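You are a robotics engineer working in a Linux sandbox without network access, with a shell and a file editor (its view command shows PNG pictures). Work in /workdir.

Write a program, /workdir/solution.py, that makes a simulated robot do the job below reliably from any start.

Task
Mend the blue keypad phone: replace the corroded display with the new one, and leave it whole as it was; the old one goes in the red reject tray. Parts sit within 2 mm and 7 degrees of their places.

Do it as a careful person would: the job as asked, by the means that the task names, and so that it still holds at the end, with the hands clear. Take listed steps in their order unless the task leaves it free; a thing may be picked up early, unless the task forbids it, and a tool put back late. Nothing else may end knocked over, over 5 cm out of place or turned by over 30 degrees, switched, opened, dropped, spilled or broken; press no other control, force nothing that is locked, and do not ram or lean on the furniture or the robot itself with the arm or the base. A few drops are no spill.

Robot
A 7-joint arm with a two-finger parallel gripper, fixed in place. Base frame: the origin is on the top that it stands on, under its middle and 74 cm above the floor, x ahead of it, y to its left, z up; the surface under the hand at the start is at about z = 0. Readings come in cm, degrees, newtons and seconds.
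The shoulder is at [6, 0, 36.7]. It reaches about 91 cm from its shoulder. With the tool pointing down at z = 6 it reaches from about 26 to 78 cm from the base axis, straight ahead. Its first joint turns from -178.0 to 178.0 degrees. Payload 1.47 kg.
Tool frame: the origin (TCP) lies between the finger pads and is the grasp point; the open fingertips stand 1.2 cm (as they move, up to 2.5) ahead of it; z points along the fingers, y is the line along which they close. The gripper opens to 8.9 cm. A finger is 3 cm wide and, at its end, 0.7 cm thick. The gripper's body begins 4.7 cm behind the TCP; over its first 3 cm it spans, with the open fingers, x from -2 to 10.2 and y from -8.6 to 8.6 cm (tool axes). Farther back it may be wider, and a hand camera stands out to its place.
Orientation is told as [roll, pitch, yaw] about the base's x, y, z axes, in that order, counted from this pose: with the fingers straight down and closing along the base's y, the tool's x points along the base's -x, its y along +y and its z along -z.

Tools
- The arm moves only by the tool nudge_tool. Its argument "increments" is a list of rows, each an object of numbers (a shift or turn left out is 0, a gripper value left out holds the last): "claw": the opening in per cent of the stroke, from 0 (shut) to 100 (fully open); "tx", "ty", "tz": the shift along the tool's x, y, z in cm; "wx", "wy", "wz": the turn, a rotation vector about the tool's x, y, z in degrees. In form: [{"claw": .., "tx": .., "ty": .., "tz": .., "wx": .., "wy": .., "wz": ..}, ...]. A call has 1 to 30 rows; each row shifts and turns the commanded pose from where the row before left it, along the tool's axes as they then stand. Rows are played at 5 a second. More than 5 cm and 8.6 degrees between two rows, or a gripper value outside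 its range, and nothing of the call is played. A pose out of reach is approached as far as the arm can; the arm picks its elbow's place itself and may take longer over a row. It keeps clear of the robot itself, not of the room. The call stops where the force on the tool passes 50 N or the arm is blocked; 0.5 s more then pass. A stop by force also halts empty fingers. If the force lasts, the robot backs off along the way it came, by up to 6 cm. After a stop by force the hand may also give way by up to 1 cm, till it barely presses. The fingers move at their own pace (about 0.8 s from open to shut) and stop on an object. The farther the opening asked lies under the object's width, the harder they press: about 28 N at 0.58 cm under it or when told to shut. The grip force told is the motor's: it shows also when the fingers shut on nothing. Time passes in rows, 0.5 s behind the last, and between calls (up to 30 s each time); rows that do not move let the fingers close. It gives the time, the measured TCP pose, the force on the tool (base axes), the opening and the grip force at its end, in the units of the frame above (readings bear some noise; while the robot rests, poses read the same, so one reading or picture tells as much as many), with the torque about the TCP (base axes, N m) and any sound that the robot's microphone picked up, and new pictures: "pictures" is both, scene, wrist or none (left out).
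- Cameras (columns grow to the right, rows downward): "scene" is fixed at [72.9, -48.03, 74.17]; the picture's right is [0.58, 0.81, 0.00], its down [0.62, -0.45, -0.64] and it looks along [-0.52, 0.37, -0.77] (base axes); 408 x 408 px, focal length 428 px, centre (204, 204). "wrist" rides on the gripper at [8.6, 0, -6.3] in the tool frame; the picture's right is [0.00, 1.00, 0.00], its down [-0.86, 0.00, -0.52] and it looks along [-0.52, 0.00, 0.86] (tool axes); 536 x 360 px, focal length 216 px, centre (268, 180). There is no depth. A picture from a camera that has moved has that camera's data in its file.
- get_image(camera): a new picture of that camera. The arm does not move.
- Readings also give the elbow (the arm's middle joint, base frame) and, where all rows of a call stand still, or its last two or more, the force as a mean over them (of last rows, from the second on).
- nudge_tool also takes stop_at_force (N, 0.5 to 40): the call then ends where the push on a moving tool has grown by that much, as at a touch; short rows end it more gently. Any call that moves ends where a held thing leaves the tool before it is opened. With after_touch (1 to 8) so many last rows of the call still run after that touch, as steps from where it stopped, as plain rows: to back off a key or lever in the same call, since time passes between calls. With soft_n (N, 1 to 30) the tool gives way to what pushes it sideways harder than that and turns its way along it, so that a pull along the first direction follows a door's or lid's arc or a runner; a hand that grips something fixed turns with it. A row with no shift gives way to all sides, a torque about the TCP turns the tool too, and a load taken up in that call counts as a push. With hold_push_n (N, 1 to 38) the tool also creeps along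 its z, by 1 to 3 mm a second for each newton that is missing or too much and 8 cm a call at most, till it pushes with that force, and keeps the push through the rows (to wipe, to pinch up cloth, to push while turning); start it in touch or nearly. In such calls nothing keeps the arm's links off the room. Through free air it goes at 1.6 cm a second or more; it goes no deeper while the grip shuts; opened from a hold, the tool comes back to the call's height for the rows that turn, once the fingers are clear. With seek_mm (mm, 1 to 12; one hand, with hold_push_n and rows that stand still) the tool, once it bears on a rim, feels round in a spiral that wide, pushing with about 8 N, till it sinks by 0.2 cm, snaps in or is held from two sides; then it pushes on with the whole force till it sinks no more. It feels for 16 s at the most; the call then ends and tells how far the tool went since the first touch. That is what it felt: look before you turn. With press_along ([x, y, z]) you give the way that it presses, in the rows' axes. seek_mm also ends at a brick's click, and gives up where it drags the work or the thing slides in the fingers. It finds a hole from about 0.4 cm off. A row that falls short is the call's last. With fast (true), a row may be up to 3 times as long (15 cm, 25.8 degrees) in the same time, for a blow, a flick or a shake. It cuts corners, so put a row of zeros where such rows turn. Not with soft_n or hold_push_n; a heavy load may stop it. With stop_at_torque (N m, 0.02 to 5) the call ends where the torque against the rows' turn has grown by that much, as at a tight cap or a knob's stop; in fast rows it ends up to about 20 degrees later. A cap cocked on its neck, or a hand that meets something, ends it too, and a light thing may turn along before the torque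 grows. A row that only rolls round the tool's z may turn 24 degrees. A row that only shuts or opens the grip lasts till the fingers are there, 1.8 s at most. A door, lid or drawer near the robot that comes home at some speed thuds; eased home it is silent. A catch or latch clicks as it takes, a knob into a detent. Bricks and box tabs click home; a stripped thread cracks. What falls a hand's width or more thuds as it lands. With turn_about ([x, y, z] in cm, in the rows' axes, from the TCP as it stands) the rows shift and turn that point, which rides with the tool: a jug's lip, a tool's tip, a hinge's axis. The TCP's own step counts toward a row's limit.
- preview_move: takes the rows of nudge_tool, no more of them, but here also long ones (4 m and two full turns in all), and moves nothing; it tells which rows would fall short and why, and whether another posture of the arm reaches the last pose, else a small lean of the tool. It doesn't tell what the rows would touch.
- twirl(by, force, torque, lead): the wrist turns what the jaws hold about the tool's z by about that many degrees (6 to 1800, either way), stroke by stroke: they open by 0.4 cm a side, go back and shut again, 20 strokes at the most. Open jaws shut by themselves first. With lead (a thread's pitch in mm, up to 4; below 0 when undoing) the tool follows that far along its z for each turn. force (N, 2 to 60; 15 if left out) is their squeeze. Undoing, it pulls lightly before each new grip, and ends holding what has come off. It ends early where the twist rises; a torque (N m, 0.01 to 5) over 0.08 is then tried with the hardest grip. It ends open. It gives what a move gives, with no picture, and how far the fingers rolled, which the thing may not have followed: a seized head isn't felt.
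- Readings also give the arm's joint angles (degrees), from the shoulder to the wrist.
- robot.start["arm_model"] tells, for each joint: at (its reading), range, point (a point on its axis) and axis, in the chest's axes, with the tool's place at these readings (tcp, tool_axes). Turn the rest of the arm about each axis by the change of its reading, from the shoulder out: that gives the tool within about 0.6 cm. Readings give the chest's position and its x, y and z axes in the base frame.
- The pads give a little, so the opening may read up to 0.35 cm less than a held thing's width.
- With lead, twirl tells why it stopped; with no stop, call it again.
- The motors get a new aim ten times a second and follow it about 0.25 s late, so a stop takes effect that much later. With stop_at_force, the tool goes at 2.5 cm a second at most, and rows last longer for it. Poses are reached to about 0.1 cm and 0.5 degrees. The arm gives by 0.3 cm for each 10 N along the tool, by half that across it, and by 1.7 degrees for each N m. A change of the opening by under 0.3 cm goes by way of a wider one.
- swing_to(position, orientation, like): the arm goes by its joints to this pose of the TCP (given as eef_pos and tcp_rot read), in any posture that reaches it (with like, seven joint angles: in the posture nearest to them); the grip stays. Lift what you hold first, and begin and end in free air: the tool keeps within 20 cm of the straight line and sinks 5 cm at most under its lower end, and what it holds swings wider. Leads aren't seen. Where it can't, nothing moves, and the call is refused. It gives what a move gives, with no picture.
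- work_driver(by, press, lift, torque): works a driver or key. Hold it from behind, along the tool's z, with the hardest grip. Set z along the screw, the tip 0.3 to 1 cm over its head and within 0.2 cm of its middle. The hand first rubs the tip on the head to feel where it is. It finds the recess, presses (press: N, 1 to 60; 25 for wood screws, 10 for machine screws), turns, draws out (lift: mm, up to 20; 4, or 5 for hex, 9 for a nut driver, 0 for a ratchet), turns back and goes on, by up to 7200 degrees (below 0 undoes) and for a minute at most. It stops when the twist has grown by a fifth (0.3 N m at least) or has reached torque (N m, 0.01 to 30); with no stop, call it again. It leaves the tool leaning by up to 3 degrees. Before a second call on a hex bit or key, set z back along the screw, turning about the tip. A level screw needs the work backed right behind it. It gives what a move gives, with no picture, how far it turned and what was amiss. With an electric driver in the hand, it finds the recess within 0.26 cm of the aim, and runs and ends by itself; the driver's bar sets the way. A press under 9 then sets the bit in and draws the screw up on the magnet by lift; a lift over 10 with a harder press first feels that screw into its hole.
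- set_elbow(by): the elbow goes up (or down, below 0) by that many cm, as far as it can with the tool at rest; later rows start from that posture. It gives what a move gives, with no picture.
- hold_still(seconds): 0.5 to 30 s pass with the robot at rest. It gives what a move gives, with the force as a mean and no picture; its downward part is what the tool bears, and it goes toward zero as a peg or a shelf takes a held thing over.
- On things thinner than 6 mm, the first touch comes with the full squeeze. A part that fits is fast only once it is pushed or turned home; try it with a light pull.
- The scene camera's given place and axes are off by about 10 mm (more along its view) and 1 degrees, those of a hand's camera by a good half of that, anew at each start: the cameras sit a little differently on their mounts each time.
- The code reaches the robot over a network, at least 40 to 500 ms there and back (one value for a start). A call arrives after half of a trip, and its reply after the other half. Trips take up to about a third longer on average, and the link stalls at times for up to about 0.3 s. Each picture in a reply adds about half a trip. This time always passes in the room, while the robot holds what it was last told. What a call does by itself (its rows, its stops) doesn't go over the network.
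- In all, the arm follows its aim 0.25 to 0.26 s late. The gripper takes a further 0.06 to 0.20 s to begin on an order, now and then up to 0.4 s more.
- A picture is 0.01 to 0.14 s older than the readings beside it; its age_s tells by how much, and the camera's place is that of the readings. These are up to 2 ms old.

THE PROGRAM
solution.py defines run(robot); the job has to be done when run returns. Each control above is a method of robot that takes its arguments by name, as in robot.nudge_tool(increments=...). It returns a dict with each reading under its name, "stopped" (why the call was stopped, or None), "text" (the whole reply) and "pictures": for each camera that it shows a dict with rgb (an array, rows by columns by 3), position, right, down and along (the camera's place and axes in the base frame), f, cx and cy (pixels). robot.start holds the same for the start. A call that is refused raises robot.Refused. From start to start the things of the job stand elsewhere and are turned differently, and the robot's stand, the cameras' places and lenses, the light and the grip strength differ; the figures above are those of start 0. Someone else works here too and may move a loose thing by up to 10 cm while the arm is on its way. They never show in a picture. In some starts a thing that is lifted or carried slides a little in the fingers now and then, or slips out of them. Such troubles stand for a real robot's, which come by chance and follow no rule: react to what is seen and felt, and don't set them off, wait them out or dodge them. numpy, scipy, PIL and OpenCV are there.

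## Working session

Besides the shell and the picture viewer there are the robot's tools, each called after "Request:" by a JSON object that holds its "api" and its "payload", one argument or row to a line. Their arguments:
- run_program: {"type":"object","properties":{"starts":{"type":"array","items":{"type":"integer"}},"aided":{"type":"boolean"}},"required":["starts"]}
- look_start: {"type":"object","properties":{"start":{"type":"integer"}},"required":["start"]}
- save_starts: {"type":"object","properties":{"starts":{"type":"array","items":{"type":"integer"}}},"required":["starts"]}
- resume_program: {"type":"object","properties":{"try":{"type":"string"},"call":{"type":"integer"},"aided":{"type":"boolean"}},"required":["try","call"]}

Start 0 reads:
t: 0.0
eef_pos: [30.38, -21.59, 25.13]
tcp_rot: [0.0, 0.0, 0.0]
contact_force: [-0.6, -0.1, -0.3]
wrist_torque: [0.03, -0.02, -0.02]
width: 8.87
finger_force: 0.1
joint angles: [-46.6, -22.5, 5.0, 152.2, 2.5, 50.2, 136.4]
elbow: [1.84, 4.99, 66.01]
chest position: [0.01, 0.01, 36.7]
chest axes: [[1.0, 0.0004, 0.0], [-0.0004, 1.0, 0.0], [0.0, 0.0, 1.0]]
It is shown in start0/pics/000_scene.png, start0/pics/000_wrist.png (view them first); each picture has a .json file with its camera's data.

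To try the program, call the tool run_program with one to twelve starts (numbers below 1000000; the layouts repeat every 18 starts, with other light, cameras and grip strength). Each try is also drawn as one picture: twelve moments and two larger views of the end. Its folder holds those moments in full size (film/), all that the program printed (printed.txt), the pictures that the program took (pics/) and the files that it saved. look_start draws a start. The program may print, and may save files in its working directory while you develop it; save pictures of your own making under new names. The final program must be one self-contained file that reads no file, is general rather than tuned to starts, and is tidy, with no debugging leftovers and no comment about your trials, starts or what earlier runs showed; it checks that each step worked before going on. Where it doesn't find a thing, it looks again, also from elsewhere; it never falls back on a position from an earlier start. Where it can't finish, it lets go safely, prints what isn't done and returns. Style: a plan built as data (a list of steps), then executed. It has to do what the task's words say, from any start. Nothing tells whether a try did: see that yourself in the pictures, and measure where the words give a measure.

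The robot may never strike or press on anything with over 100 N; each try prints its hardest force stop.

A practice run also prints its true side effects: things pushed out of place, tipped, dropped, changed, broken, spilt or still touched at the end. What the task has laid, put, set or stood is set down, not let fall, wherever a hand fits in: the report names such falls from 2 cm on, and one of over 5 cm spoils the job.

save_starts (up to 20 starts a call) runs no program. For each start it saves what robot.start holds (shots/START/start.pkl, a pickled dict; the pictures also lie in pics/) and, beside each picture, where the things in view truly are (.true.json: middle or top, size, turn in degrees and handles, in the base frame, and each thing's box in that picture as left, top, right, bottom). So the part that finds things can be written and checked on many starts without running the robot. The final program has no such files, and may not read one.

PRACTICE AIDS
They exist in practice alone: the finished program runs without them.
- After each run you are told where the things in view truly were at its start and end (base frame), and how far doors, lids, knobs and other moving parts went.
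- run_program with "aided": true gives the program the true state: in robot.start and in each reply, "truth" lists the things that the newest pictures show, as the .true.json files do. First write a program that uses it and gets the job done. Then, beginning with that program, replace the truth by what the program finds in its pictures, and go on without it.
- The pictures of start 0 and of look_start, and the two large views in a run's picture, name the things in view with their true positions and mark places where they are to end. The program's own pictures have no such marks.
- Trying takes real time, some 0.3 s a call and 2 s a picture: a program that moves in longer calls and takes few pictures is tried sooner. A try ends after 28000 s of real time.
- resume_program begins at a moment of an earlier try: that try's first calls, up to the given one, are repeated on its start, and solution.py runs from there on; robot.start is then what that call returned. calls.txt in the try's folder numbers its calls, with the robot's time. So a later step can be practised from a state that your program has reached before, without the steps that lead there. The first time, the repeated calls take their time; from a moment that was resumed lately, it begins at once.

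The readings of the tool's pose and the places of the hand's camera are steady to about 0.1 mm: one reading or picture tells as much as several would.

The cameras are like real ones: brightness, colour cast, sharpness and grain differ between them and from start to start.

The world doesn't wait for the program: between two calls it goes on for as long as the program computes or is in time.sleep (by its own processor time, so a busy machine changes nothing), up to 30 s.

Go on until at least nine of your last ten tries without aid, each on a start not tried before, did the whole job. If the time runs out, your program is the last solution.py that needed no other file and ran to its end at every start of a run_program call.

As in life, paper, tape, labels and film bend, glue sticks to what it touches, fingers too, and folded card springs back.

```bash
cd /workdir; ls -laR . | head -50; cat start0/pics/*.json; nproc; free -g; python3 -c "import cv2, scipy, numpy; print(cv2.__version__, scipy.__version__, numpy.__version__)"
```

```text
.:
total 16
drwxr-xr-x  4 agent agent 4096 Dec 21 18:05 .
drwxr-xr-x 22 root  root  4096 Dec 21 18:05 ..
drwxr-xr-x  2 agent agent 4096 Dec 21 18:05 pics
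drwxr-xr-x  3 agent agent 4096 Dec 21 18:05 start0

./pics:
total 8
drwxr-xr-x 2 agent agent 4096 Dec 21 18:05 .
drwxr-xr-x 4 agent agent 4096 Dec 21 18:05 ..

./start0:
total 12
drwxr-xr-x 3 agent agent 4096 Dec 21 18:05 .
drwxr-xr-x 4 agent agent 4096 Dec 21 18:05 ..
drwxr-xr-x 2 agent agent 4096 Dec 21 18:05 pics

./start0/pics:
total 492
drwxr-xr-x 2 agent agent   4096 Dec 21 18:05 .
drwxr-xr-x 3 agent agent   4096 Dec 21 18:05 ..
-rw-r--r-- 1 agent agent    194 Jan  1  1970 000_scene.json
-rw-r--r-- 1 agent agent 236680 Jan  1  1970 000_scene.png
-rw-r--r-- 1 agent agent    194 Jan  1  1970 000_wrist.json
-rw-r--r-- 1 agent agent 246484 Jan  1  1970 000_wrist.png
{"position": [72.9, -48.03, 74.17], "right": [0.5839, 0.8118, 0.0], "down": [0.6248, -0.4494, -0.6384], "along": [-0.5183, 0.3728, -0.7697], "f": 428.5, "cx": 204.0, "cy": 204.0, "age_s": 0.075}{"position": [21.72, -21.63, 31.45], "right": [-0.0002, 1.0, -0.001], "down": [0.8556, 0.0007, 0.5176], "along": [0.5176, -0.0008, -0.8556], "f": 215.7, "cx": 268.0, "cy": 180.0, "age_s": 0.056}2
               total        used        free      shared  buff/cache   available
Mem:               3           0           3           0           0           3
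Swap:              0           0           0
4.12.0 1.16.1 2.3.5
```

View /workdir/start0/pics/000_scene.png

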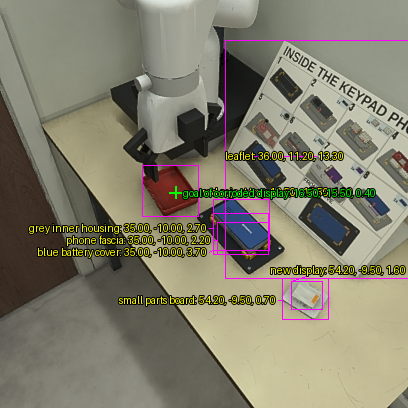

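View /workdir/start0/pics/000_wrist.png

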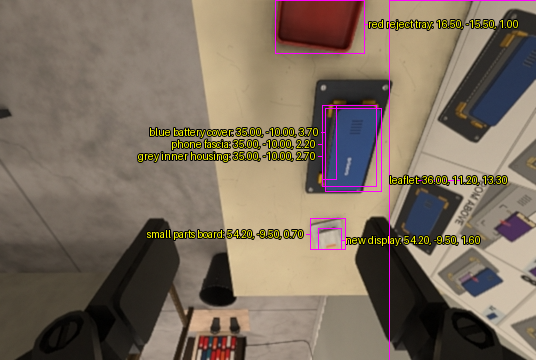

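Request:
{"api": "save_starts", "payload": {
  "starts": [0,1,2,3,4,5,6,7,8,9,10,11,12,13,14,15,16,17]
}}

```text
shots/0: start.pkl, pics/000_scene.true.json, pics/000_wrist.true.json
shots/1: start.pkl, pics/000_scene.true.json, pics/000_wrist.true.json
shots/2: start.pkl, pics/000_scene.true.json, pics/000_wrist.true.json
shots/3: start.pkl, pics/000_scene.true.json, pics/000_wrist.true.json
shots/4: start.pkl, pics/000_scene.true.json, pics/000_wrist.true.json
shots/5: start.pkl, pics/000_scene.true.json, pics/000_wrist.true.json
shots/6: start.pkl, pics/000_scene.true.json, pics/000_wrist.true.json
shots/7: start.pkl, pics/000_scene.true.json, pics/000_wrist.true.json
shots/8: start.pkl, pics/000_scene.true.json, pics/000_wrist.true.json
shots/9: start.pkl, pics/000_scene.true.json, pics/000_wrist.true.json
shots/10: start.pkl, pics/000_scene.true.json, pics/000_wrist.true.json
shots/11: start.pkl, pics/000_scene.true.json, pics/000_wrist.true.json
shots/12: start.pkl, pics/000_scene.true.json, pics/000_wrist.true.json
shots/13: start.pkl, pics/000_scene.true.json, pics/000_wrist.true.json
shots/14: start.pkl, pics/000_scene.true.json, pics/000_wrist.true.json
shots/15: start.pkl, pics/000_scene.true.json, pics/000_wrist.true.json
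shots/16: start.pkl, pics/000_scene.true.json, pics/000_wrist.true.json
shots/17: start.pkl, pics/000_scene.true.json, pics/000_wrist.true.json
```

```bash
cd /workdir; ls shots/0 shots/0/pics; cat shots/0/pics/*.true.json; python3 -c "
import pickle
s=pickle.load(open('shots/0/start.pkl','rb'))
for k,v in s.items():
    if k!='pictures': print(k, repr(v))
    else:
        for c,p in v.items(): print(c, {a:(b if a!='rgb' else b.shape) for a,b in p.items()})
"
python3 -c "
from PIL import Image
im=Image.new('RGB',(408*4,408*3))
for i in range(12):
    im.paste(Image.open(f'shots/{i}/pics/000_scene.png'),(408*(i%4),408*(i//4)))
im.save('m_scene.png')
im=Image.new('RGB',(536*3,360*4))
for i in range(12):
    im.paste(Image.open(f'shots/{i}/pics/000_wrist.png'),(536*(i%3),360*(i//3)))
im.save('m_wrist.png')
"
```

```text
shots/0:
pics
start.pkl

shots/0/pics:
000_scene.json
000_scene.png
000_scene.true.json
000_wrist.json
000_wrist.png
000_wrist.true.json
{"time_s": 0.0, "things": [{"name": "new display", "centre": [54.2, -9.5, 1.6], "size": [4.4, 3.8, 0.5], "yaw": 17.0, "tilt": 0, "foot_top_z": [1.3, 1.8], "box": [291, 281, 322, 309]}, {"name": "phone fascia", "centre": [35.0, -10.0, 2.2], "size": [12.2, 5.4, 1.2], "yaw": 0.0, "tilt": 0, "foot_top_z": [1.6, 2.8], "box": [217, 222, 268, 254]}, {"name": "grey inner housing", "centre": [35.0, -10.0, 2.7], "size": [12.2, 5.4, 1.7], "yaw": 0.0, "tilt": 0, "foot_top_z": [1.9, 3.6], "box": [213, 213, 268, 254]}, {"name": "blue battery cover", "centre": [35.0, -10.0, 3.7], "size": [12.2, 5.6, 0.8], "yaw": 0.0, "tilt": 0, "foot_top_z": [3.3, 4.1], "box": [213, 199, 269, 250]}, {"name": "tray", "top": [16.5, -15.5, 0.4], "size": [11.4, 8.4], "yaw": -7.0}, {"name": "red reject tray", "centre": [16.5, -15.5, 1.0], "size": [12.0, 9.0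, 2.0], "yaw": -7.0, "tilt": 0, "foot_top_z": [0.0, 2.0], "box": [142, 165, 198, 216]}, {"name": "small parts board", "centre": [54.2, -9.5, 0.7], "size": [7.0, 6.0, 1.3], "yaw": 17.0, "tilt": 0, "foot_top_z": [0.0, 1.3], "box": [282, 278, 328, 319]}, {"name": "leaflet", "centre": [36.0, 11.2, 13.3], "size": [42.0, 19.3, 26.5], "yaw": 0.0, "tilt": 0, "foot_top_z": [0.0, 26.5], "box": [225, 40, 408, 278]}]}{"time_s": 0.0, "things": [{"name": "new display", "centre": [54.2, -9.5, 1.6], "size": [4.4, 3.8, 0.5], "yaw": 17.0, "tilt": 0, "foot_top_z": [1.3, 1.8], "box": [318, 228, 341, 249]}, {"name": "phone fascia", "centre": [35.0, -10.0, 2.2], "size": [12.2, 5.4, 1.2], "yaw": 0.0, "tilt": 0, "foot_top_z": [1.6, 2.8], "box": [322, 105, 336, 179]}, {"name": "grey inner housing", "centre": [35.0, -10.0, 2.7], "size": [12.2, 5.4, 1.7], "yaw": 0.0, "tilt": 0, "foot_top_z": [1.9, 3.6], "box": [322, 105, 376, 186]}, {"name": "blue battery cover", "centre": [35.0, -10.0, 3.7], "size": [12.2, 5.6, 0.8], "yaw": 0.0, "tilt": 0, "foot_top_z": [3.3, 4.1], "box": [325, 108, 381, 191]}, {"name": "tray", "top": [16.5, -15.5, 0.4], "size": [11.4, 8.4], "yaw": -7.0}, {"name": "red reject tray", "centre": [16.5, -15.5, 1.0], "size": [12.0, 9.0, 2.0], "yaw": -7.0, "tilt": 0, "foot_top_z": [0.0, 2.0], "box": [275, 0, 364, 53]}, {"name": "small parts board", "centre": [54.2, -9.5, 0.7], "size": [7.0, 6.0, 1.3], "yaw": 17.0, "tilt": 0, "foot_top_z": [0.0, 1.3], "box": [310, 218, 345, 249]}, {"name": "leaflet", "centre": [36.0, 11.2, 13.3], "size": [42.0, 19.3, 26.5], "yaw": 0.0, "tilt": 0, "foot_top_z": [0.0, 26.5], "box": [389, 0, 536, 360]}]}stopped None
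text 't: 0.0\neef_pos: [30.38, -21.59, 25.13]\ntcp_rot: [0.0, 0.0, 0.0]\ncontact_force: [-0.6, -0.1, -0.3]\nwrist_torque: [0.03, -0.02, -0.02]\nwidth: 8.87\nfinger_force: 0.1\njoint angles: [-46.6, -22.5, 5.0, 152.2, 2.5, 50.2, 136.4]\nelbow: [1.84, 4.99, 66.01]\nchest position: [0.01, 0.01, 36.7]\nchest axes: [[1.0, 0.0004, 0.0], [-0.0004, 1.0, 0.0], [0.0, 0.0, 1.0]]'
t 0.0
eef_pos [30.38, -21.59, 25.13]
tcp_rot [0.0, 0.0, 0.0]
contact_force [-0.6, -0.1, -0.3]
wrist_torque [0.03, -0.02, -0.02]
width 8.87
finger_force 0.1
joint angles [-46.6, -22.5, 5.0, 152.2, 2.5, 50.2, 136.4]
elbow [1.84, 4.99, 66.01]
chest position [0.01, 0.01, 36.7]
chest axes [[1.0, 0.0004, 0.0], [-0.0004, 1.0, 0.0], [0.0, 0.0, 1.0]]
scene {'position': array([ 72.9 , -48.03,  74.17]), 'right': array([0.5839, 0.8118, 0.    ]), 'down': array([ 0.6248, -0.4494, -0.6384]), 'along': array([-0.5183,  0.3728, -0.7697]), 'f': 428.5, 'cx': 204.0, 'cy': 204.0, 'age_s': 0.075, 'rgb': (408, 408, 3)}
wrist {'position': array([ 21.72, -21.63,  31.45]), 'right': array([-2.e-04,  1.e+00, -1.e-03]), 'down': array([8.556e-01, 7.000e-04, 5.176e-01]), 'along': array([ 5.176e-01, -8.000e-04, -8.556e-01]), 'f': 215.7, 'cx': 268.0, 'cy': 180.0, 'age_s': 0.056, 'rgb': (360, 536, 3)}
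arm_model {'at': [-46.61, -22.47, 5.02, 152.19, 2.5, 50.22, 136.41], 'range': [[-175.0, 175.0], [-116.0, 118.0], [-175.0, 175.0], [-3.0, 181.0], [-175.0, 175.0], [-95.0, 178.0], [-175.0, 175.0]], 'point': [[6.0, 0.0, 0.0], [6.0, 0.0, 0.0], [-1.69, 8.14, 27.08], [1.96, 4.94, 29.08], [24.86, -16.37, 13.12], [24.86, -16.37, 13.12], [30.36, -21.61, 3.42]], 'axis': [[0.0, 0.0, 1.0], [0.7267, 0.687, 0.0], [-0.2625, 0.2777, 0.9241], [0.6683, 0.7431, -0.0335], [0.5569, -0.5297, -0.6398], [0.6892, 0.7246, 0.0], [0.0, 0.0, -1.0]], 'slides': [False, False, False, False, False, False, False], 'tcp': [30.37, -21.61, -11.56], 'tool_axes': [[-1.0, -0.0005, 0.0], [-0.0005, 1.0, 0.0], [0.0, 0.0, -1.0]]}
```

View /workdir/m_scene.png

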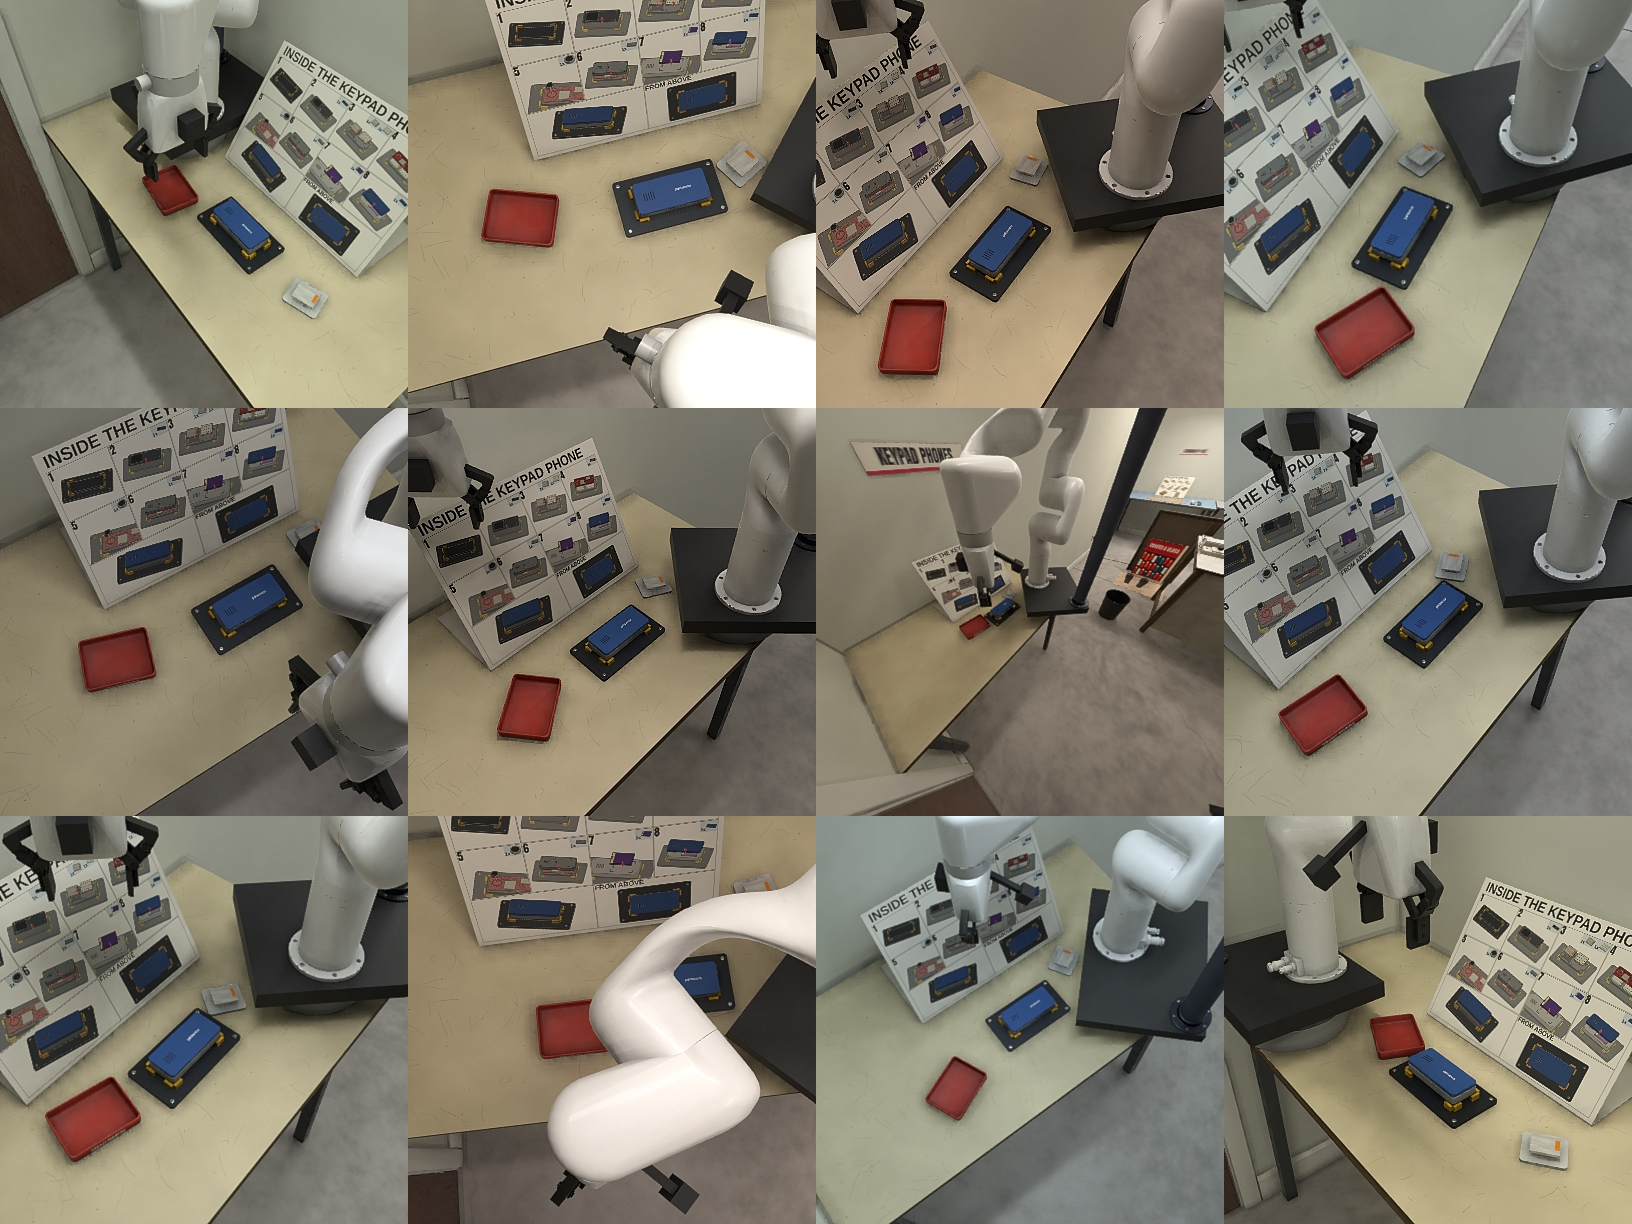

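View /workdir/m_wrist.png

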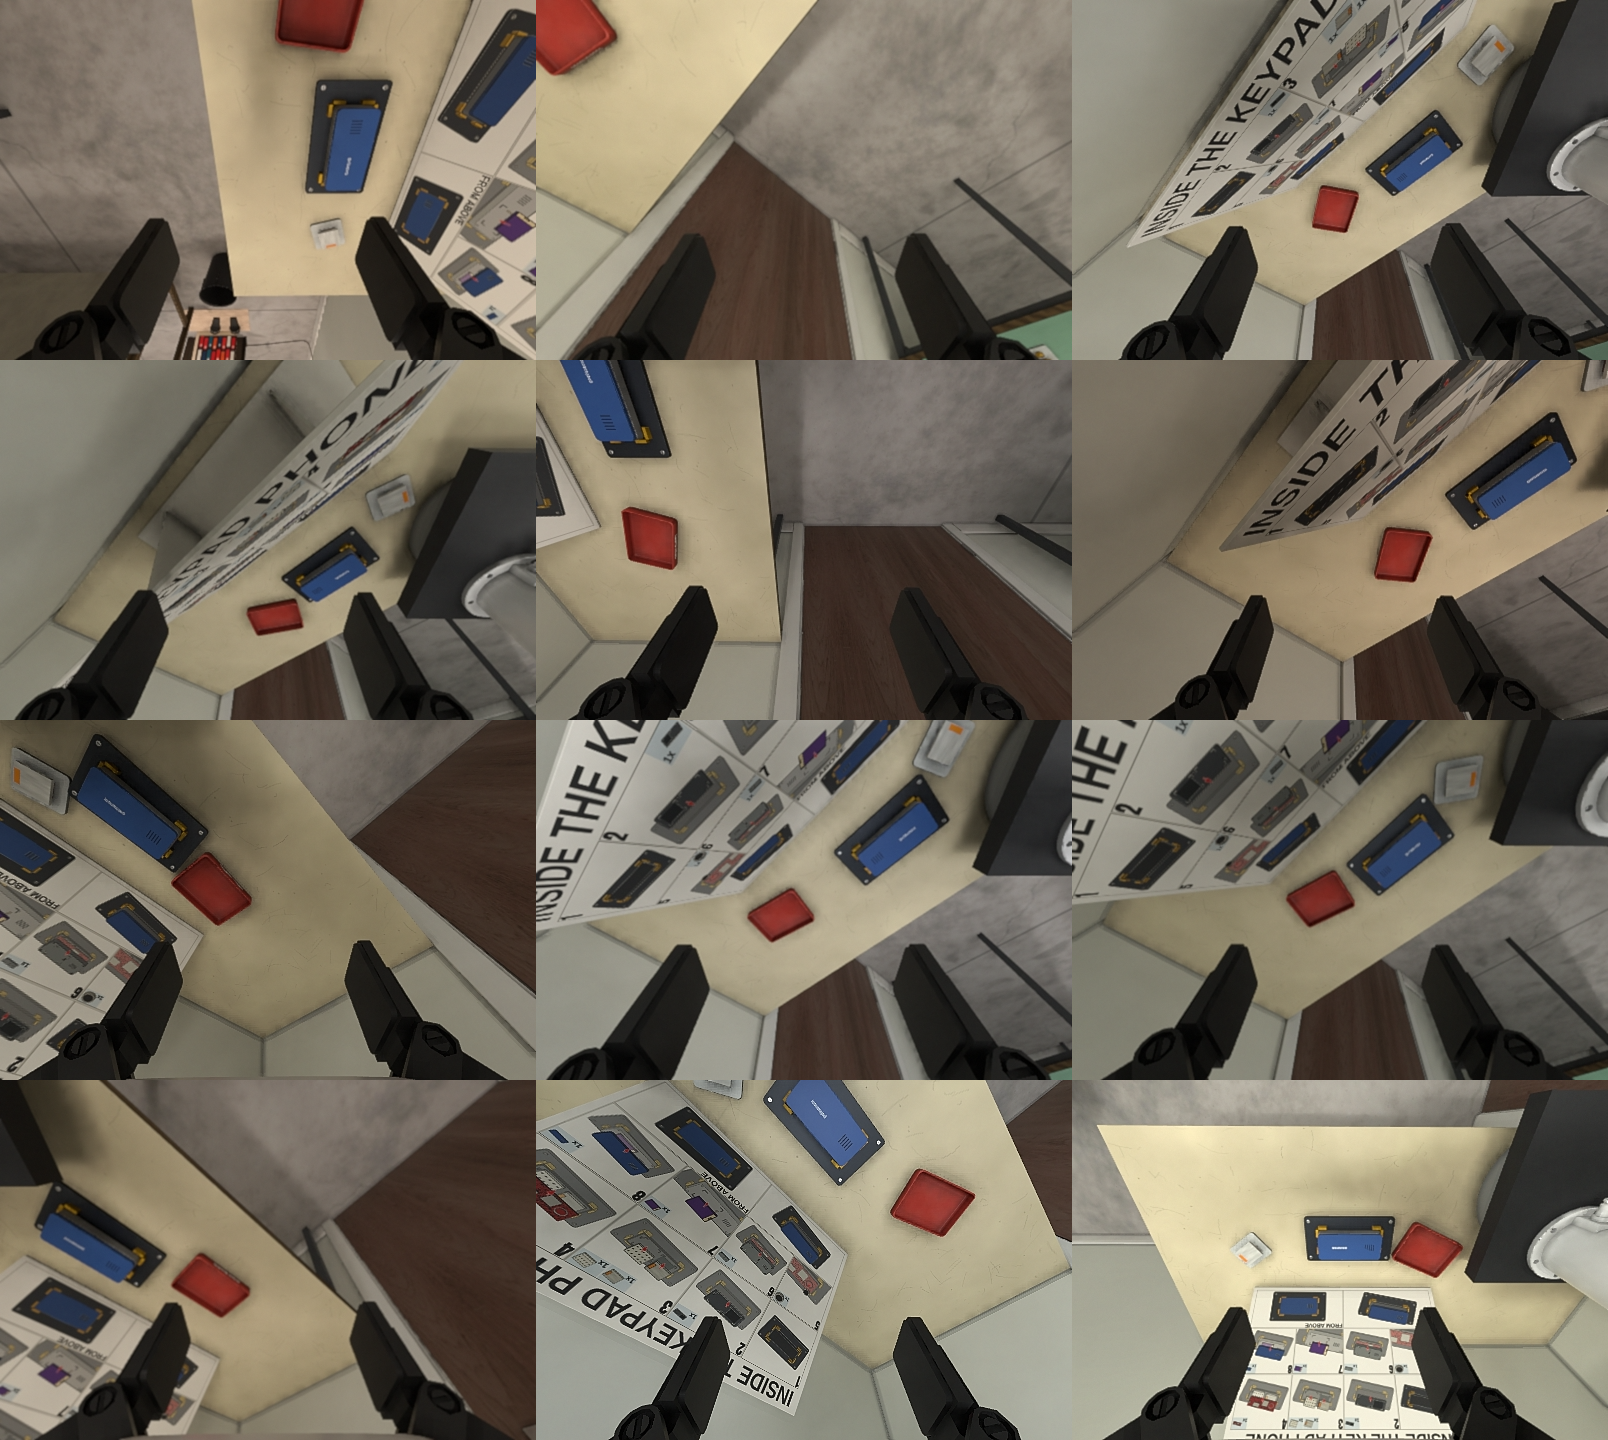

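```bash
cd /workdir; python3 -c "
import pickle, json, numpy as np
for i in range(18):
    s=pickle.load(open(f'shots/{i}/start.pkl','rb'))
    T={}
    for c in ('scene','wrist'):
        for t in json.load(open(f'shots/{i}/pics/000_{c}.true.json'))['things']: T[t['name']]=t
    print('==',i,s['eef_pos'],s['tcp_rot'],s['joint angles'],s['chest position'], s['width'])
    print('   scene',s['pictures']['scene']['position'],s['pictures']['scene']['f'],s['pictures']['scene']['rgb'].shape,'wrist f',s['pictures']['wrist']['f'],s['pictures']['wrist']['rgb'].shape)
    for n,t in T.items():
        if n in('tray','phone fascia','grey inner housing'): continue
        print('   ',n,t.get('centre',t.get('top')),t['size'],t['yaw'],t.get('foot_top_z'))
"
python3 -c "
from PIL import Image
im=Image.new('RGB',(536*3,408*2+720))
for i in range(6):
    im.paste(Image.open(f'shots/{i+12}/pics/000_scene.png'),(536*(i%3),768*(i//3)))
    im.paste(Image.open(f'shots/{i+12}/pics/000_wrist.png'),(536*(i%3),768*(i//3)+408))
im.save('m_2.png')
"
```

```text
== 0 [30.38, -21.59, 25.13] [0.0, 0.0, 0.0] [-46.6, -22.5, 5.0, 152.2, 2.5, 50.2, 136.4] [0.01, 0.01, 36.7] 8.87
   scene [ 72.9  -48.03  74.17] 428.5 (408, 408, 3) wrist f 215.7 (360, 536, 3)
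    new display [54.2, -9.5, 1.6] [4.4, 3.8, 0.5] 17.0 [1.3, 1.8]
    blue battery cover [35.0, -10.0, 3.7] [12.2, 5.6, 0.8] 0.0 [3.3, 4.1]
    red reject tray [16.5, -15.5, 1.0] [12.0, 9.0, 2.0] -7.0 [0.0, 2.0]
    small parts board [54.2, -9.5, 0.7] [7.0, 6.0, 1.3] 17.0 [0.0, 1.3]
    leaflet [36.0, 11.2, 13.3] [42.0, 19.3, 26.5] 0.0 [0.0, 26.5]
== 1 [44.86, -11.46, 30.89] [0.0, 0.0, 0.1] [-104.9, -53.4, 69.8, 127.8, 49.6, 81.6, 123.6] [-0.0, -0.01, 36.7] 8.9
   scene [ 48.51 -16.58  93.36] 560.5 (408, 408, 3) wrist f 215.7 (360, 536, 3)
    new display [6.0, -16.9, 1.6] [4.4, 3.8, 0.5] 163.0 [1.3, 1.8]
    blue battery cover [17.7, -24.7, 3.7] [12.2, 5.6, 0.8] 135.0 [3.3, 4.1]
== 2 [-0.61, -39.96, 34.87] [0.0, 0.0, 0.0] [-105.2, -13.2, 5.4, 127.2, 1.3, 65.9, 79.5] [-0.0, -0.01, 36.69] 8.91
   scene [ 63.21 -32.59  76.88] 533.6 (408, 408, 3) wrist f 215.7 (360, 536, 3)
    new display [-7.5, -15.8, 1.6] [4.4, 3.8, 0.5] 146.0 [1.3, 1.8]
    blue battery cover [10.6, -24.7, 3.7] [12.2, 5.6, 0.8] 135.0 [3.3, 4.1]
    leaflet [-3.8, -41.8, 13.3] [42.0, 19.3, 26.5] 135.0 [0.0, 26.5]
    red reject tray [23.9, -41.2, 1.0] [12.0, 9.0, 2.0] 167.0 [0.0, 2.0]
    small parts board [-7.5, -15.8, 0.7] [7.0, 6.0, 1.3] 146.0 [0.0, 1.3]
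== 3 [-8.87, -38.13, 29.35] [0.0, 0.0, 0.0] [-115.7, -9.2, 4.3, 132.7, 0.8, 56.5, 68.0] [0.01, -0.01, 36.72] 8.88
   scene [ 60.26 -36.94  75.22] 536.5 (408, 408, 3) wrist f 215.7 (360, 536, 3)
    new display [-4.5, -16.7, 1.6] [4.4, 3.8, 0.5] 120.0 [1.3, 1.8]
    blue battery cover [10.6, -24.7, 3.7] [12.2, 5.6, 0.8] 135.0 [3.3, 4.1]
    leaflet [-4.4, -40.3, 13.3] [42.0, 19.3, 26.5] 135.0 [0.0, 26.5]
    small parts board [-4.5, -16.7, 0.7] [7.0, 6.0, 1.3] 120.0 [0.0, 1.3]
    red reject tray [25.2, -35.2, 1.0] [12.0, 9.0, 2.0] 106.0 [0.0, 2.0]
== 4 [35.35, 16.8, 30.86] [0.0, 0.0, 0.0] [56.6, -27.1, -24.4, 143.6, -12.3, 61.9, -139.5] [-0.01, 0.01, 36.71] 8.85
   scene [53.07 17.12 89.71] 560.5 (408, 408, 3) wrist f 215.7 (360, 536, 3)
    new display [7.0, -16.1, 1.6] [4.4, 3.8, 0.5] 178.0 [1.3, 1.8]
    blue battery cover [25.0, -10.0, 3.7] [12.2, 5.6, 0.8] 180.0 [3.3, 4.1]
== 5 [10.27, -52.13, 30.13] [0.0, 0.0, 0.0] [-80.5, 11.4, -5.2, 107.2, 1.2, 61.4, 93.8] [0.02, -0.02, 36.7] 8.87
   scene [ 67.95 -27.66  72.49] 461.1 (408, 408, 3) wrist f 215.7 (360, 536, 3)
    new display [-5.2, -16.7, 1.6] [4.4, 3.8, 0.5] 108.0 [1.3, 1.8]
    blue battery cover [10.6, -24.7, 3.7] [12.2, 5.6, 0.8] 135.0 [3.3, 4.1]
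    leaflet [-3.4, -41.3, 13.3] [42.0, 19.3, 26.5] 136.0 [0.0, 26.5]
    red reject tray [26.2, -40.6, 1.0] [12.0, 9.0, 2.0] 173.0 [0.0, 2.0]
== 6 [27.78, 29.44, 28.65] [0.0, 0.0, 0.0] [46.4, -17.3, 6.8, 141.5, 2.4, 55.7, -128.5] [0.01, -0.0, 36.71] 8.9
   scene [21.91 63.97 57.47] 153.7 (408, 408, 3) wrist f 215.7 (360, 536, 3)
    new display [20.7, -2.5, 1.6] [4.4, 3.8, 0.5] -123.0 [1.3, 1.8]
    blue battery cover [24.7, 10.6, 3.7] [12.2, 5.6, 0.8] -135.0 [3.3, 4.1]
    red reject tray [37.9, 19.9, 1.0] [12.0, 9.0, 2.0] -143.0 [0.0, 2.0]
    leaflet [40.6, -5.2, 13.3] [42.0, 19.3, 26.5] -135.0 [0.0, 26.5]
    small parts board [20.7, -2.5, 0.7] [7.0, 6.0, 1.3] -123.0 [0.0, 1.3]
== 7 [8.11, -40.16, 33.41] [0.0, 0.0, 0.0] [-92.5, -13.1, 5.1, 129.5, 1.3, 63.5, 91.9] [0.01, 0.01, 36.7] 8.9
   scene [ 67.11 -30.45  79.04] 527.7 (408, 408, 3) wrist f 215.7 (360, 536, 3)
    new display [-2.7, -19.6, 1.6] [4.4, 3.8, 0.5] 163.0 [1.3, 1.8]
    blue battery cover [10.6, -24.7, 3.7] [12.2, 5.6, 0.8] 135.0 [3.3, 4.1]
    leaflet [0.2, -44.7, 13.3] [42.0, 19.3, 26.5] 135.0 [0.0, 26.5]
    red reject tray [27.5, -44.9, 1.0] [12.0, 9.0, 2.0] 123.0 [0.0, 2.0]
    small parts board [-2.7, -19.6, 0.7] [7.0, 6.0, 1.3] 163.0 [0.0, 1.3]
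== 8 [13.55, -35.62, 33.19] [0.0, 0.0, 0.0] [-83.8, -20.6, 5.2, 136.6, 2.0, 63.9, 100.2] [-0.01, -0.02, 36.71] 8.88
   scene [ 68.75 -28.1   78.15] 546.6 (408, 408, 3) wrist f 215.7 (360, 536, 3)
    new display [6.2, -16.9, 1.6] [4.4, 3.8, 0.5] 99.0 [1.3, 1.8]
    blue battery cover [17.7, -24.7, 3.7] [12.2, 5.6, 0.8] 135.0 [3.3, 4.1]
    leaflet [3.2, -41.7, 13.3] [42.0, 19.3, 26.5] 134.0 [0.0, 26.5]
    red reject tray [28.2, -39.6, 1.0] [12.0, 9.0, 2.0] 120.0 [0.0, 2.0]
    small parts board [6.2, -16.9, 0.7] [7.0, 6.0, 1.3] 99.0 [0.0, 1.3]
== 9 [17.68, 45.02, 25.78] [0.0, 0.0, 0.0] [69.8, 3.9, 5.7, 124.4, -0.5, 51.7, -104.2] [-0.01, -0.01, 36.69] 8.87
   scene [15.2  45.52 92.76] 557.3 (408, 408, 3) wrist f 215.7 (360, 536, 3)
    new display [24.3, -4.7, 1.6] [4.4, 3.8, 0.5] -125.0 [1.3, 1.8]
    blue battery cover [24.7, 17.7, 3.7] [12.2, 5.6, 0.8] -135.0 [3.3, 4.1]
    red reject tray [34.0, 34.5, 1.0] [12.0, 9.0, 2.0] -135.0 [0.0, 2.0]
== 10 [35.15, 14.77, 34.38] [0.0, 0.0, 0.0] [57.6, -32.5, -26.0, 140.7, -14.6, 69.7, -139.7] [-0.02, 0.01, 36.7] 8.9
   scene [ 18.    71.66 120.28] 560.5 (408, 408, 3) wrist f 215.7 (360, 536, 3)
    new display [18.1, 2.0, 1.6] [4.4, 3.8, 0.5] -104.0 [1.3, 1.8]
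    blue battery cover [24.7, 17.7, 3.7] [12.2, 5.6, 0.8] -135.0 [3.3, 4.1]
    leaflet [40.6, 1.9, 13.3] [42.0, 19.3, 26.5] -135.0 [0.0, 26.5]
    small parts board [18.1, 2.0, 0.7] [7.0, 6.0, 1.3] -104.0 [0.0, 1.3]
    red reject tray [37.7, 37.7, 1.0] [12.0, 9.0, 2.0] -112.0 [0.0, 2.0]
== 11 [-0.48, -37.4, 33.9] [0.0, 0.0, 0.0] [-106.3, -17.8, 5.9, 133.0, 2.0, 64.7, 78.4] [0.02, 0.01, 36.69] 8.88
   scene [-35.78 -86.56  59.12] 521.8 (408, 408, 3) wrist f 215.7 (360, 536, 3)
    new display [12.7, -55.8, 1.6] [4.4, 3.8, 0.5] -54.0 [1.3, 1.8]
    blue battery cover [10.0, -35.0, 3.7] [12.2, 5.6, 0.8] -90.0 [3.3, 4.1]
    red reject tray [12.3, -18.6, 1.0] [12.0, 9.0, 2.0] -115.0 [0.0, 2.0]
    small parts board [12.7, -55.8, 0.7] [7.0, 6.0, 1.3] -54.0 [0.0, 1.3]
    leaflet [32.2, -36.1, 13.3] [42.0, 19.3, 26.5] -90.0 [0.0, 26.5]
== 12 [39.25, -27.23, 29.92] [0.0, 0.0, 0.0] [-45.0, -5.7, 5.5, 128.1, 0.7, 57.6, 140.1] [0.02, -0.0, 36.7] 8.88
   scene [ 22.14 -49.34  57.22] 186.4 (408, 408, 3) wrist f 215.7 (360, 536, 3)
    new display [1.6, -18.1, 1.6] [4.4, 3.8, 0.5] 111.0 [1.3, 1.8]
    blue battery cover [17.7, -24.7, 3.7] [12.2, 5.6, 0.8] 135.0 [3.3, 4.1]
    red reject tray [34.8, -41.6, 1.0] [12.0, 9.0, 2.0] 99.0 [0.0, 2.0]
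== 13 [-4.69, -38.88, 34.4] [0.0, 0.0, 0.0] [-108.7, -13.3, 3.1, 128.1, 0.8, 65.2, 73.9] [0.01, 0.02, 36.7] 8.85
   scene [ 45.45 -20.19  89.45] 375.7 (408, 408, 3) wrist f 215.7 (360, 536, 3)
    new display [4.8, -19.1, 1.6] [4.4, 3.8, 0.5] 122.0 [1.3, 1.8]
    blue battery cover [17.7, -24.7, 3.7] [12.2, 5.6, 0.8] 135.0 [3.3, 4.1]
    leaflet [5.8, -43.6, 13.3] [42.0, 19.3, 26.5] 134.0 [0.0, 26.5]
    small parts board [4.8, -19.1, 0.7] [7.0, 6.0, 1.3] 122.0 [0.0, 1.3]
== 14 [13.77, -45.66, 25.56] [0.0, 0.0, 0.0] [-77.8, 3.7, -2.5, 125.0, 0.2, 51.3, 99.5] [-0.0, 0.0, 36.7] 8.88
   scene [ 78.39 -25.51  76.19] 560.5 (408, 408, 3) wrist f 215.7 (360, 536, 3)
    new display [3.0, -18.1, 1.6] [4.4, 3.8, 0.5] 104.0 [1.3, 1.8]
    blue battery cover [14.1, -28.3, 3.7] [12.2, 5.6, 0.8] 135.0 [3.3, 4.1]
    leaflet [-4.0, -41.7, 13.3] [42.0, 19.3, 26.5] 136.0 [0.0, 26.5]
    red reject tray [35.2, -40.3, 1.0] [12.0, 9.0, 2.0] 144.0 [0.0, 2.0]
    small parts board [3.0, -18.1, 0.7] [7.0, 6.0, 1.3] 104.0 [0.0, 1.3]
== 15 [16.47, -33.73, 29.69] [0.0, 0.0, 0.0] [-78.1, -20.7, 5.0, 142.6, 2.0, 58.0, 105.5] [0.01, 0.01, 36.71] 8.88
   scene [ 67.03  -4.75 120.12] 560.5 (408, 408, 3) wrist f 215.7 (360, 536, 3)
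    new display [1.2, -18.1, 1.6] [4.4, 3.8, 0.5] 132.0 [1.3, 1.8]
    blue battery cover [17.7, -24.7, 3.7] [12.2, 5.6, 0.8] 135.0 [3.3, 4.1]
    leaflet [1.9, -40.4, 13.3] [42.0, 19.3, 26.5] 135.0 [0.0, 26.5]
    red reject tray [36.6, -41.1, 1.0] [12.0, 9.0, 2.0] 151.0 [0.0, 2.0]
    small parts board [1.2, -18.1, 0.7] [7.0, 6.0, 1.3] 132.0 [0.0, 1.3]
== 16 [43.31, 12.65, 32.17] [0.0, 0.0, 0.0] [94.3, -38.0, -63.9, 130.3, -35.5, 72.4, -131.7] [-0.01, 0.02, 36.7] 8.9
   scene [ 80.75 -25.13  73.94] 526.6 (408, 408, 3) wrist f 215.7 (360, 536, 3)
    new display [56.5, 7.8, 1.6] [4.4, 3.8, 0.5] -32.0 [1.3, 1.8]
    blue battery cover [35.0, 10.0, 3.7] [12.2, 5.6, 0.8] 0.0 [3.3, 4.1]
    leaflet [35.0, 32.4, 13.3] [42.0, 19.3, 26.5] 0.0 [0.0, 26.5]
    small parts board [56.5, 7.8, 0.7] [7.0, 6.0, 1.3] -32.0 [0.0, 1.3]
    red reject tray [16.5, 14.2, 1.0] [12.0, 9.0, 2.0] 15.0 [0.0, 2.0]
== 17 [26.14, -24.21, 30.86] [0.0, 0.0, 0.0] [-56.3, -29.9, 5.5, 147.7, 3.1, 62.1, 127.0] [0.02, -0.01, 36.69] 8.88
   scene [73.34 26.53 78.35] 508.9 (408, 408, 3) wrist f 215.7 (360, 536, 3)
    new display [16.7, -5.6, 1.6] [4.4, 3.8, 0.5] -141.0 [1.3, 1.8]
    blue battery cover [30.0, -5.0, 3.7] [12.2, 5.6, 0.8] 180.0 [3.3, 4.1]
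    leaflet [29.9, -27.0, 13.3] [42.0, 19.3, 26.5] 179.0 [0.0, 26.5]
    small parts board [16.6, -5.6, 0.7] [7.0, 6.0, 1.3] -141.0 [0.0, 1.3]
```

View /workdir/m_2.png

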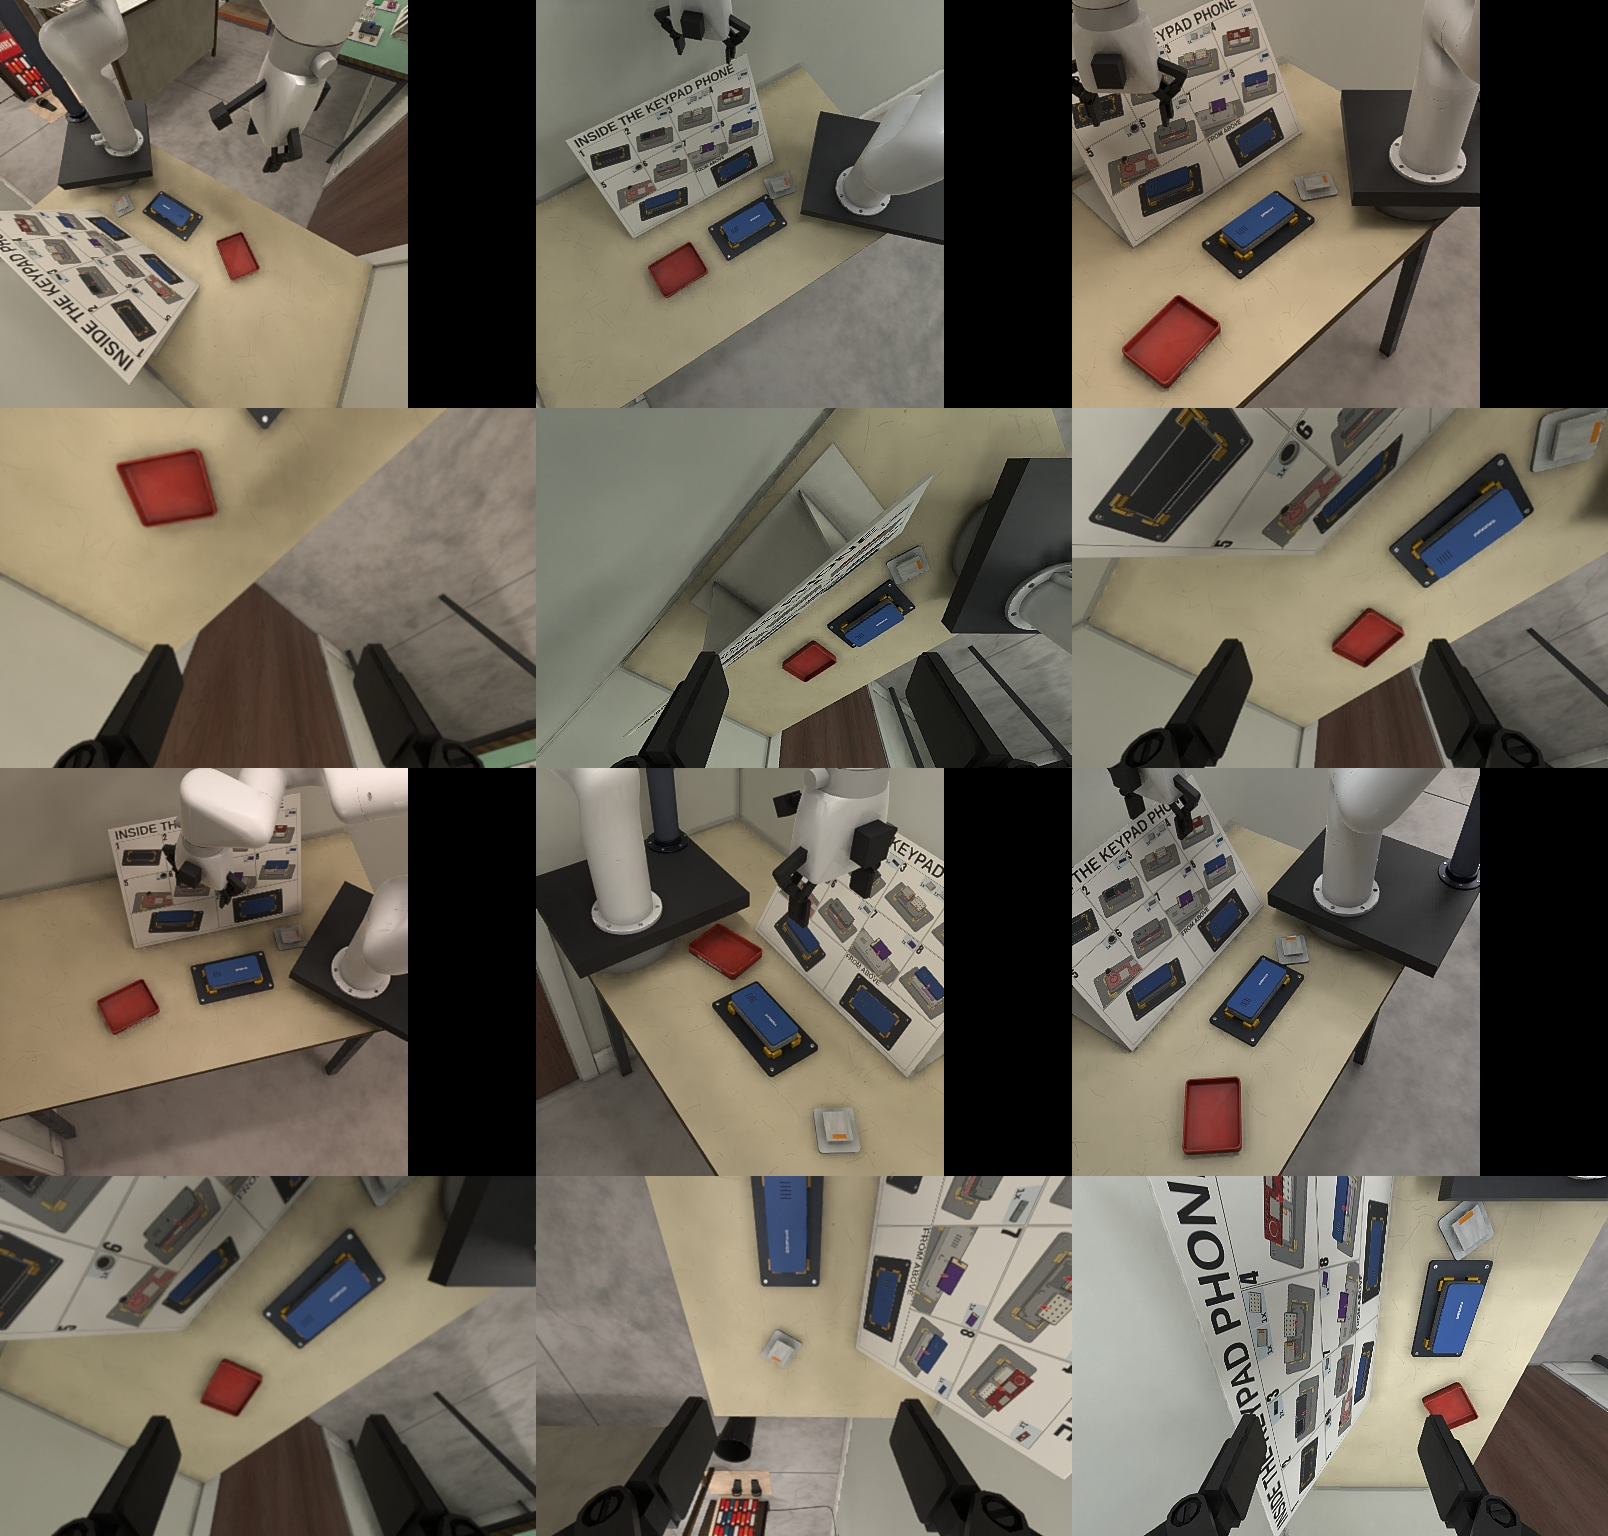

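```bash
mkdir -p /workdir/dev && cd /workdir && cat > dev/lib.py <<'EOF'
import numpy as np, cv2, pickle, json
from scipy.spatial.transform import Rotation as Rot
R0=np.diag([-1.,1,-1])
def rmat(rpy): return Rot.from_euler('xyz',rpy,degrees=True).as_matrix()@R0
def rpy(R): return Rot.from_matrix(R@R0).as_euler('xyz',degrees=True)
def Rz(a): return Rot.from_euler('z',a,degrees=True).as_matrix()
def Ry(a): return Rot.from_euler('y',a,degrees=True).as_matrix()
def Rx(a): return Rot.from_euler('x',a,degrees=True).as_matrix()
class Arm:
    def __init__(s,robot):
        s.r=robot; s.last=robot.start; s.n=0
        s.p=np.array(s.last['eef_pos'],float); s.R=rmat(s.last['tcp_rot'])
    def sync(s):
        s.p=np.array(s.last['eef_pos'],float); s.R=rmat(s.last['tcp_rot'])
    def rows(s,p,R,step=4.0,astep=8.0):
        p=np.array(p,float)
        rv=Rot.from_matrix(s.R.T@R).as_rotvec(degrees=True)
        n=int(max(1,np.ceil(np.linalg.norm(p-s.p)/step),np.ceil(np.linalg.norm(rv)/astep)))
        out=[];Rc=s.R.copy();d=(p-s.p)/n;dR=Rot.from_rotvec(rv/n,degrees=True).as_matrix()
        for i in range(n):
            t=Rc.T@d
            out.append(dict(tx=t[0],ty=t[1],tz=t[2],wx=rv[0]/n,wy=rv[1]/n,wz=rv[2]/n)); Rc=Rc@dR
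        return [{k:float(v) for k,v in r.items()} for r in out]
    def go(s,p,R=None,step=4.0,astep=8.0,claw=None,show=True,**kw):
        R=s.R if R is None else R
        rows=s.rows(p,R,step,astep)
        if claw is not None: rows[0]['claw']=float(claw)
        while rows:
            s.last=s.r.nudge_tool(increments=rows[:30],**kw); rows=rows[30:]
            if s.last['stopped']: break
        s.p=np.array(p,float); s.R=R
        if show: s.show(p)
        if s.last['stopped']: s.sync()
        return s.last
    def show(s,tag=''):
        l=s.last
        print(np.round(tag,2) if not isinstance(tag,str) else tag,'->',l['eef_pos'],l['tcp_rot'],'F',l['contact_force'],'T',l['wrist_torque'],'w',l['width'],l['finger_force'],l['stopped'],[x for x in l['text'].split('\n') if x.split(':')[0] not in ('t','eef_pos','tcp_rot','contact_force','wrist_torque','width','finger_force','joint angles','elbow','chest position','chest axes')])
    def claw(s,c,n=1):
        s.last=s.r.nudge_tool(increments=[{'claw':float(c)}]*n); s.show('claw %.1f'%c); return s.last
    def pic(s,name,cam='wrist'):
        o=s.r.get_image(camera=cam)
        pickle.dump(dict(pic=o['pictures'][cam],truth=o.get('truth'),last={k:v for k,v in s.last.items() if k!='pictures'}),open(name+'.pkl','wb'))
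        if o.get('truth') is not None: s.truth=o['truth']
        return o
    def cam_pose(s,target,along,down,dist):
        along=np.array(along,float);along/=np.linalg.norm(along)
        down=np.array(down,float);down-=along*(down@along);down/=np.linalg.norm(down)
        right=np.cross(down,along)
        C=np.array([[0,1,0],[-.8556,0,-.5176],[-.5176,0,.8556]]).T
        R=np.array([right,down,along]).T@C.T
        R=Rot.from_matrix(R).as_matrix()
        return np.array(target)-along*dist-R@np.array([8.6,0,-6.3]),R
EOF
cat > dev/e1.py <<'EOF'
def run(robot):
    a=Arm(robot)
    print(robot.start['truth'])
    # leaflet, camera looking along +y and down
    al=np.array([0,np.cos(np.radians(40)),-np.sin(np.radians(40))])
    a.go([33,-14,25],Rz(90)@R0)
    k=0
    for z in (19,12):
        for x in (21,31,41,51):
            y=1.55+z*0.55
            p,R=a.cam_pose([x,y,z],al,[0,0,-1],17)
            # the fingers hang below the line of sight: flip so they are above
            p,R=a.cam_pose([x,y,z],[0,np.cos(np.radians(50)),-np.sin(np.radians(50))],[0,0,1],18)
            a.go(p,R,stop_at_force=10)
            a.pic('leaf%d'%k);k+=1
    a.go([35,-12,22],R0)
    for i,(p,yaw) in enumerate([([35,-10,10],0),([38,-10,7],0),([42,-10,7],0),([54.2,-9.5,6],0)]):
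        a.go(p,Rz(yaw)@R0);a.pic('ph%d'%i)
EOF
cat dev/lib.py dev/e1.py > solution.py
```

```text
(no output)
```

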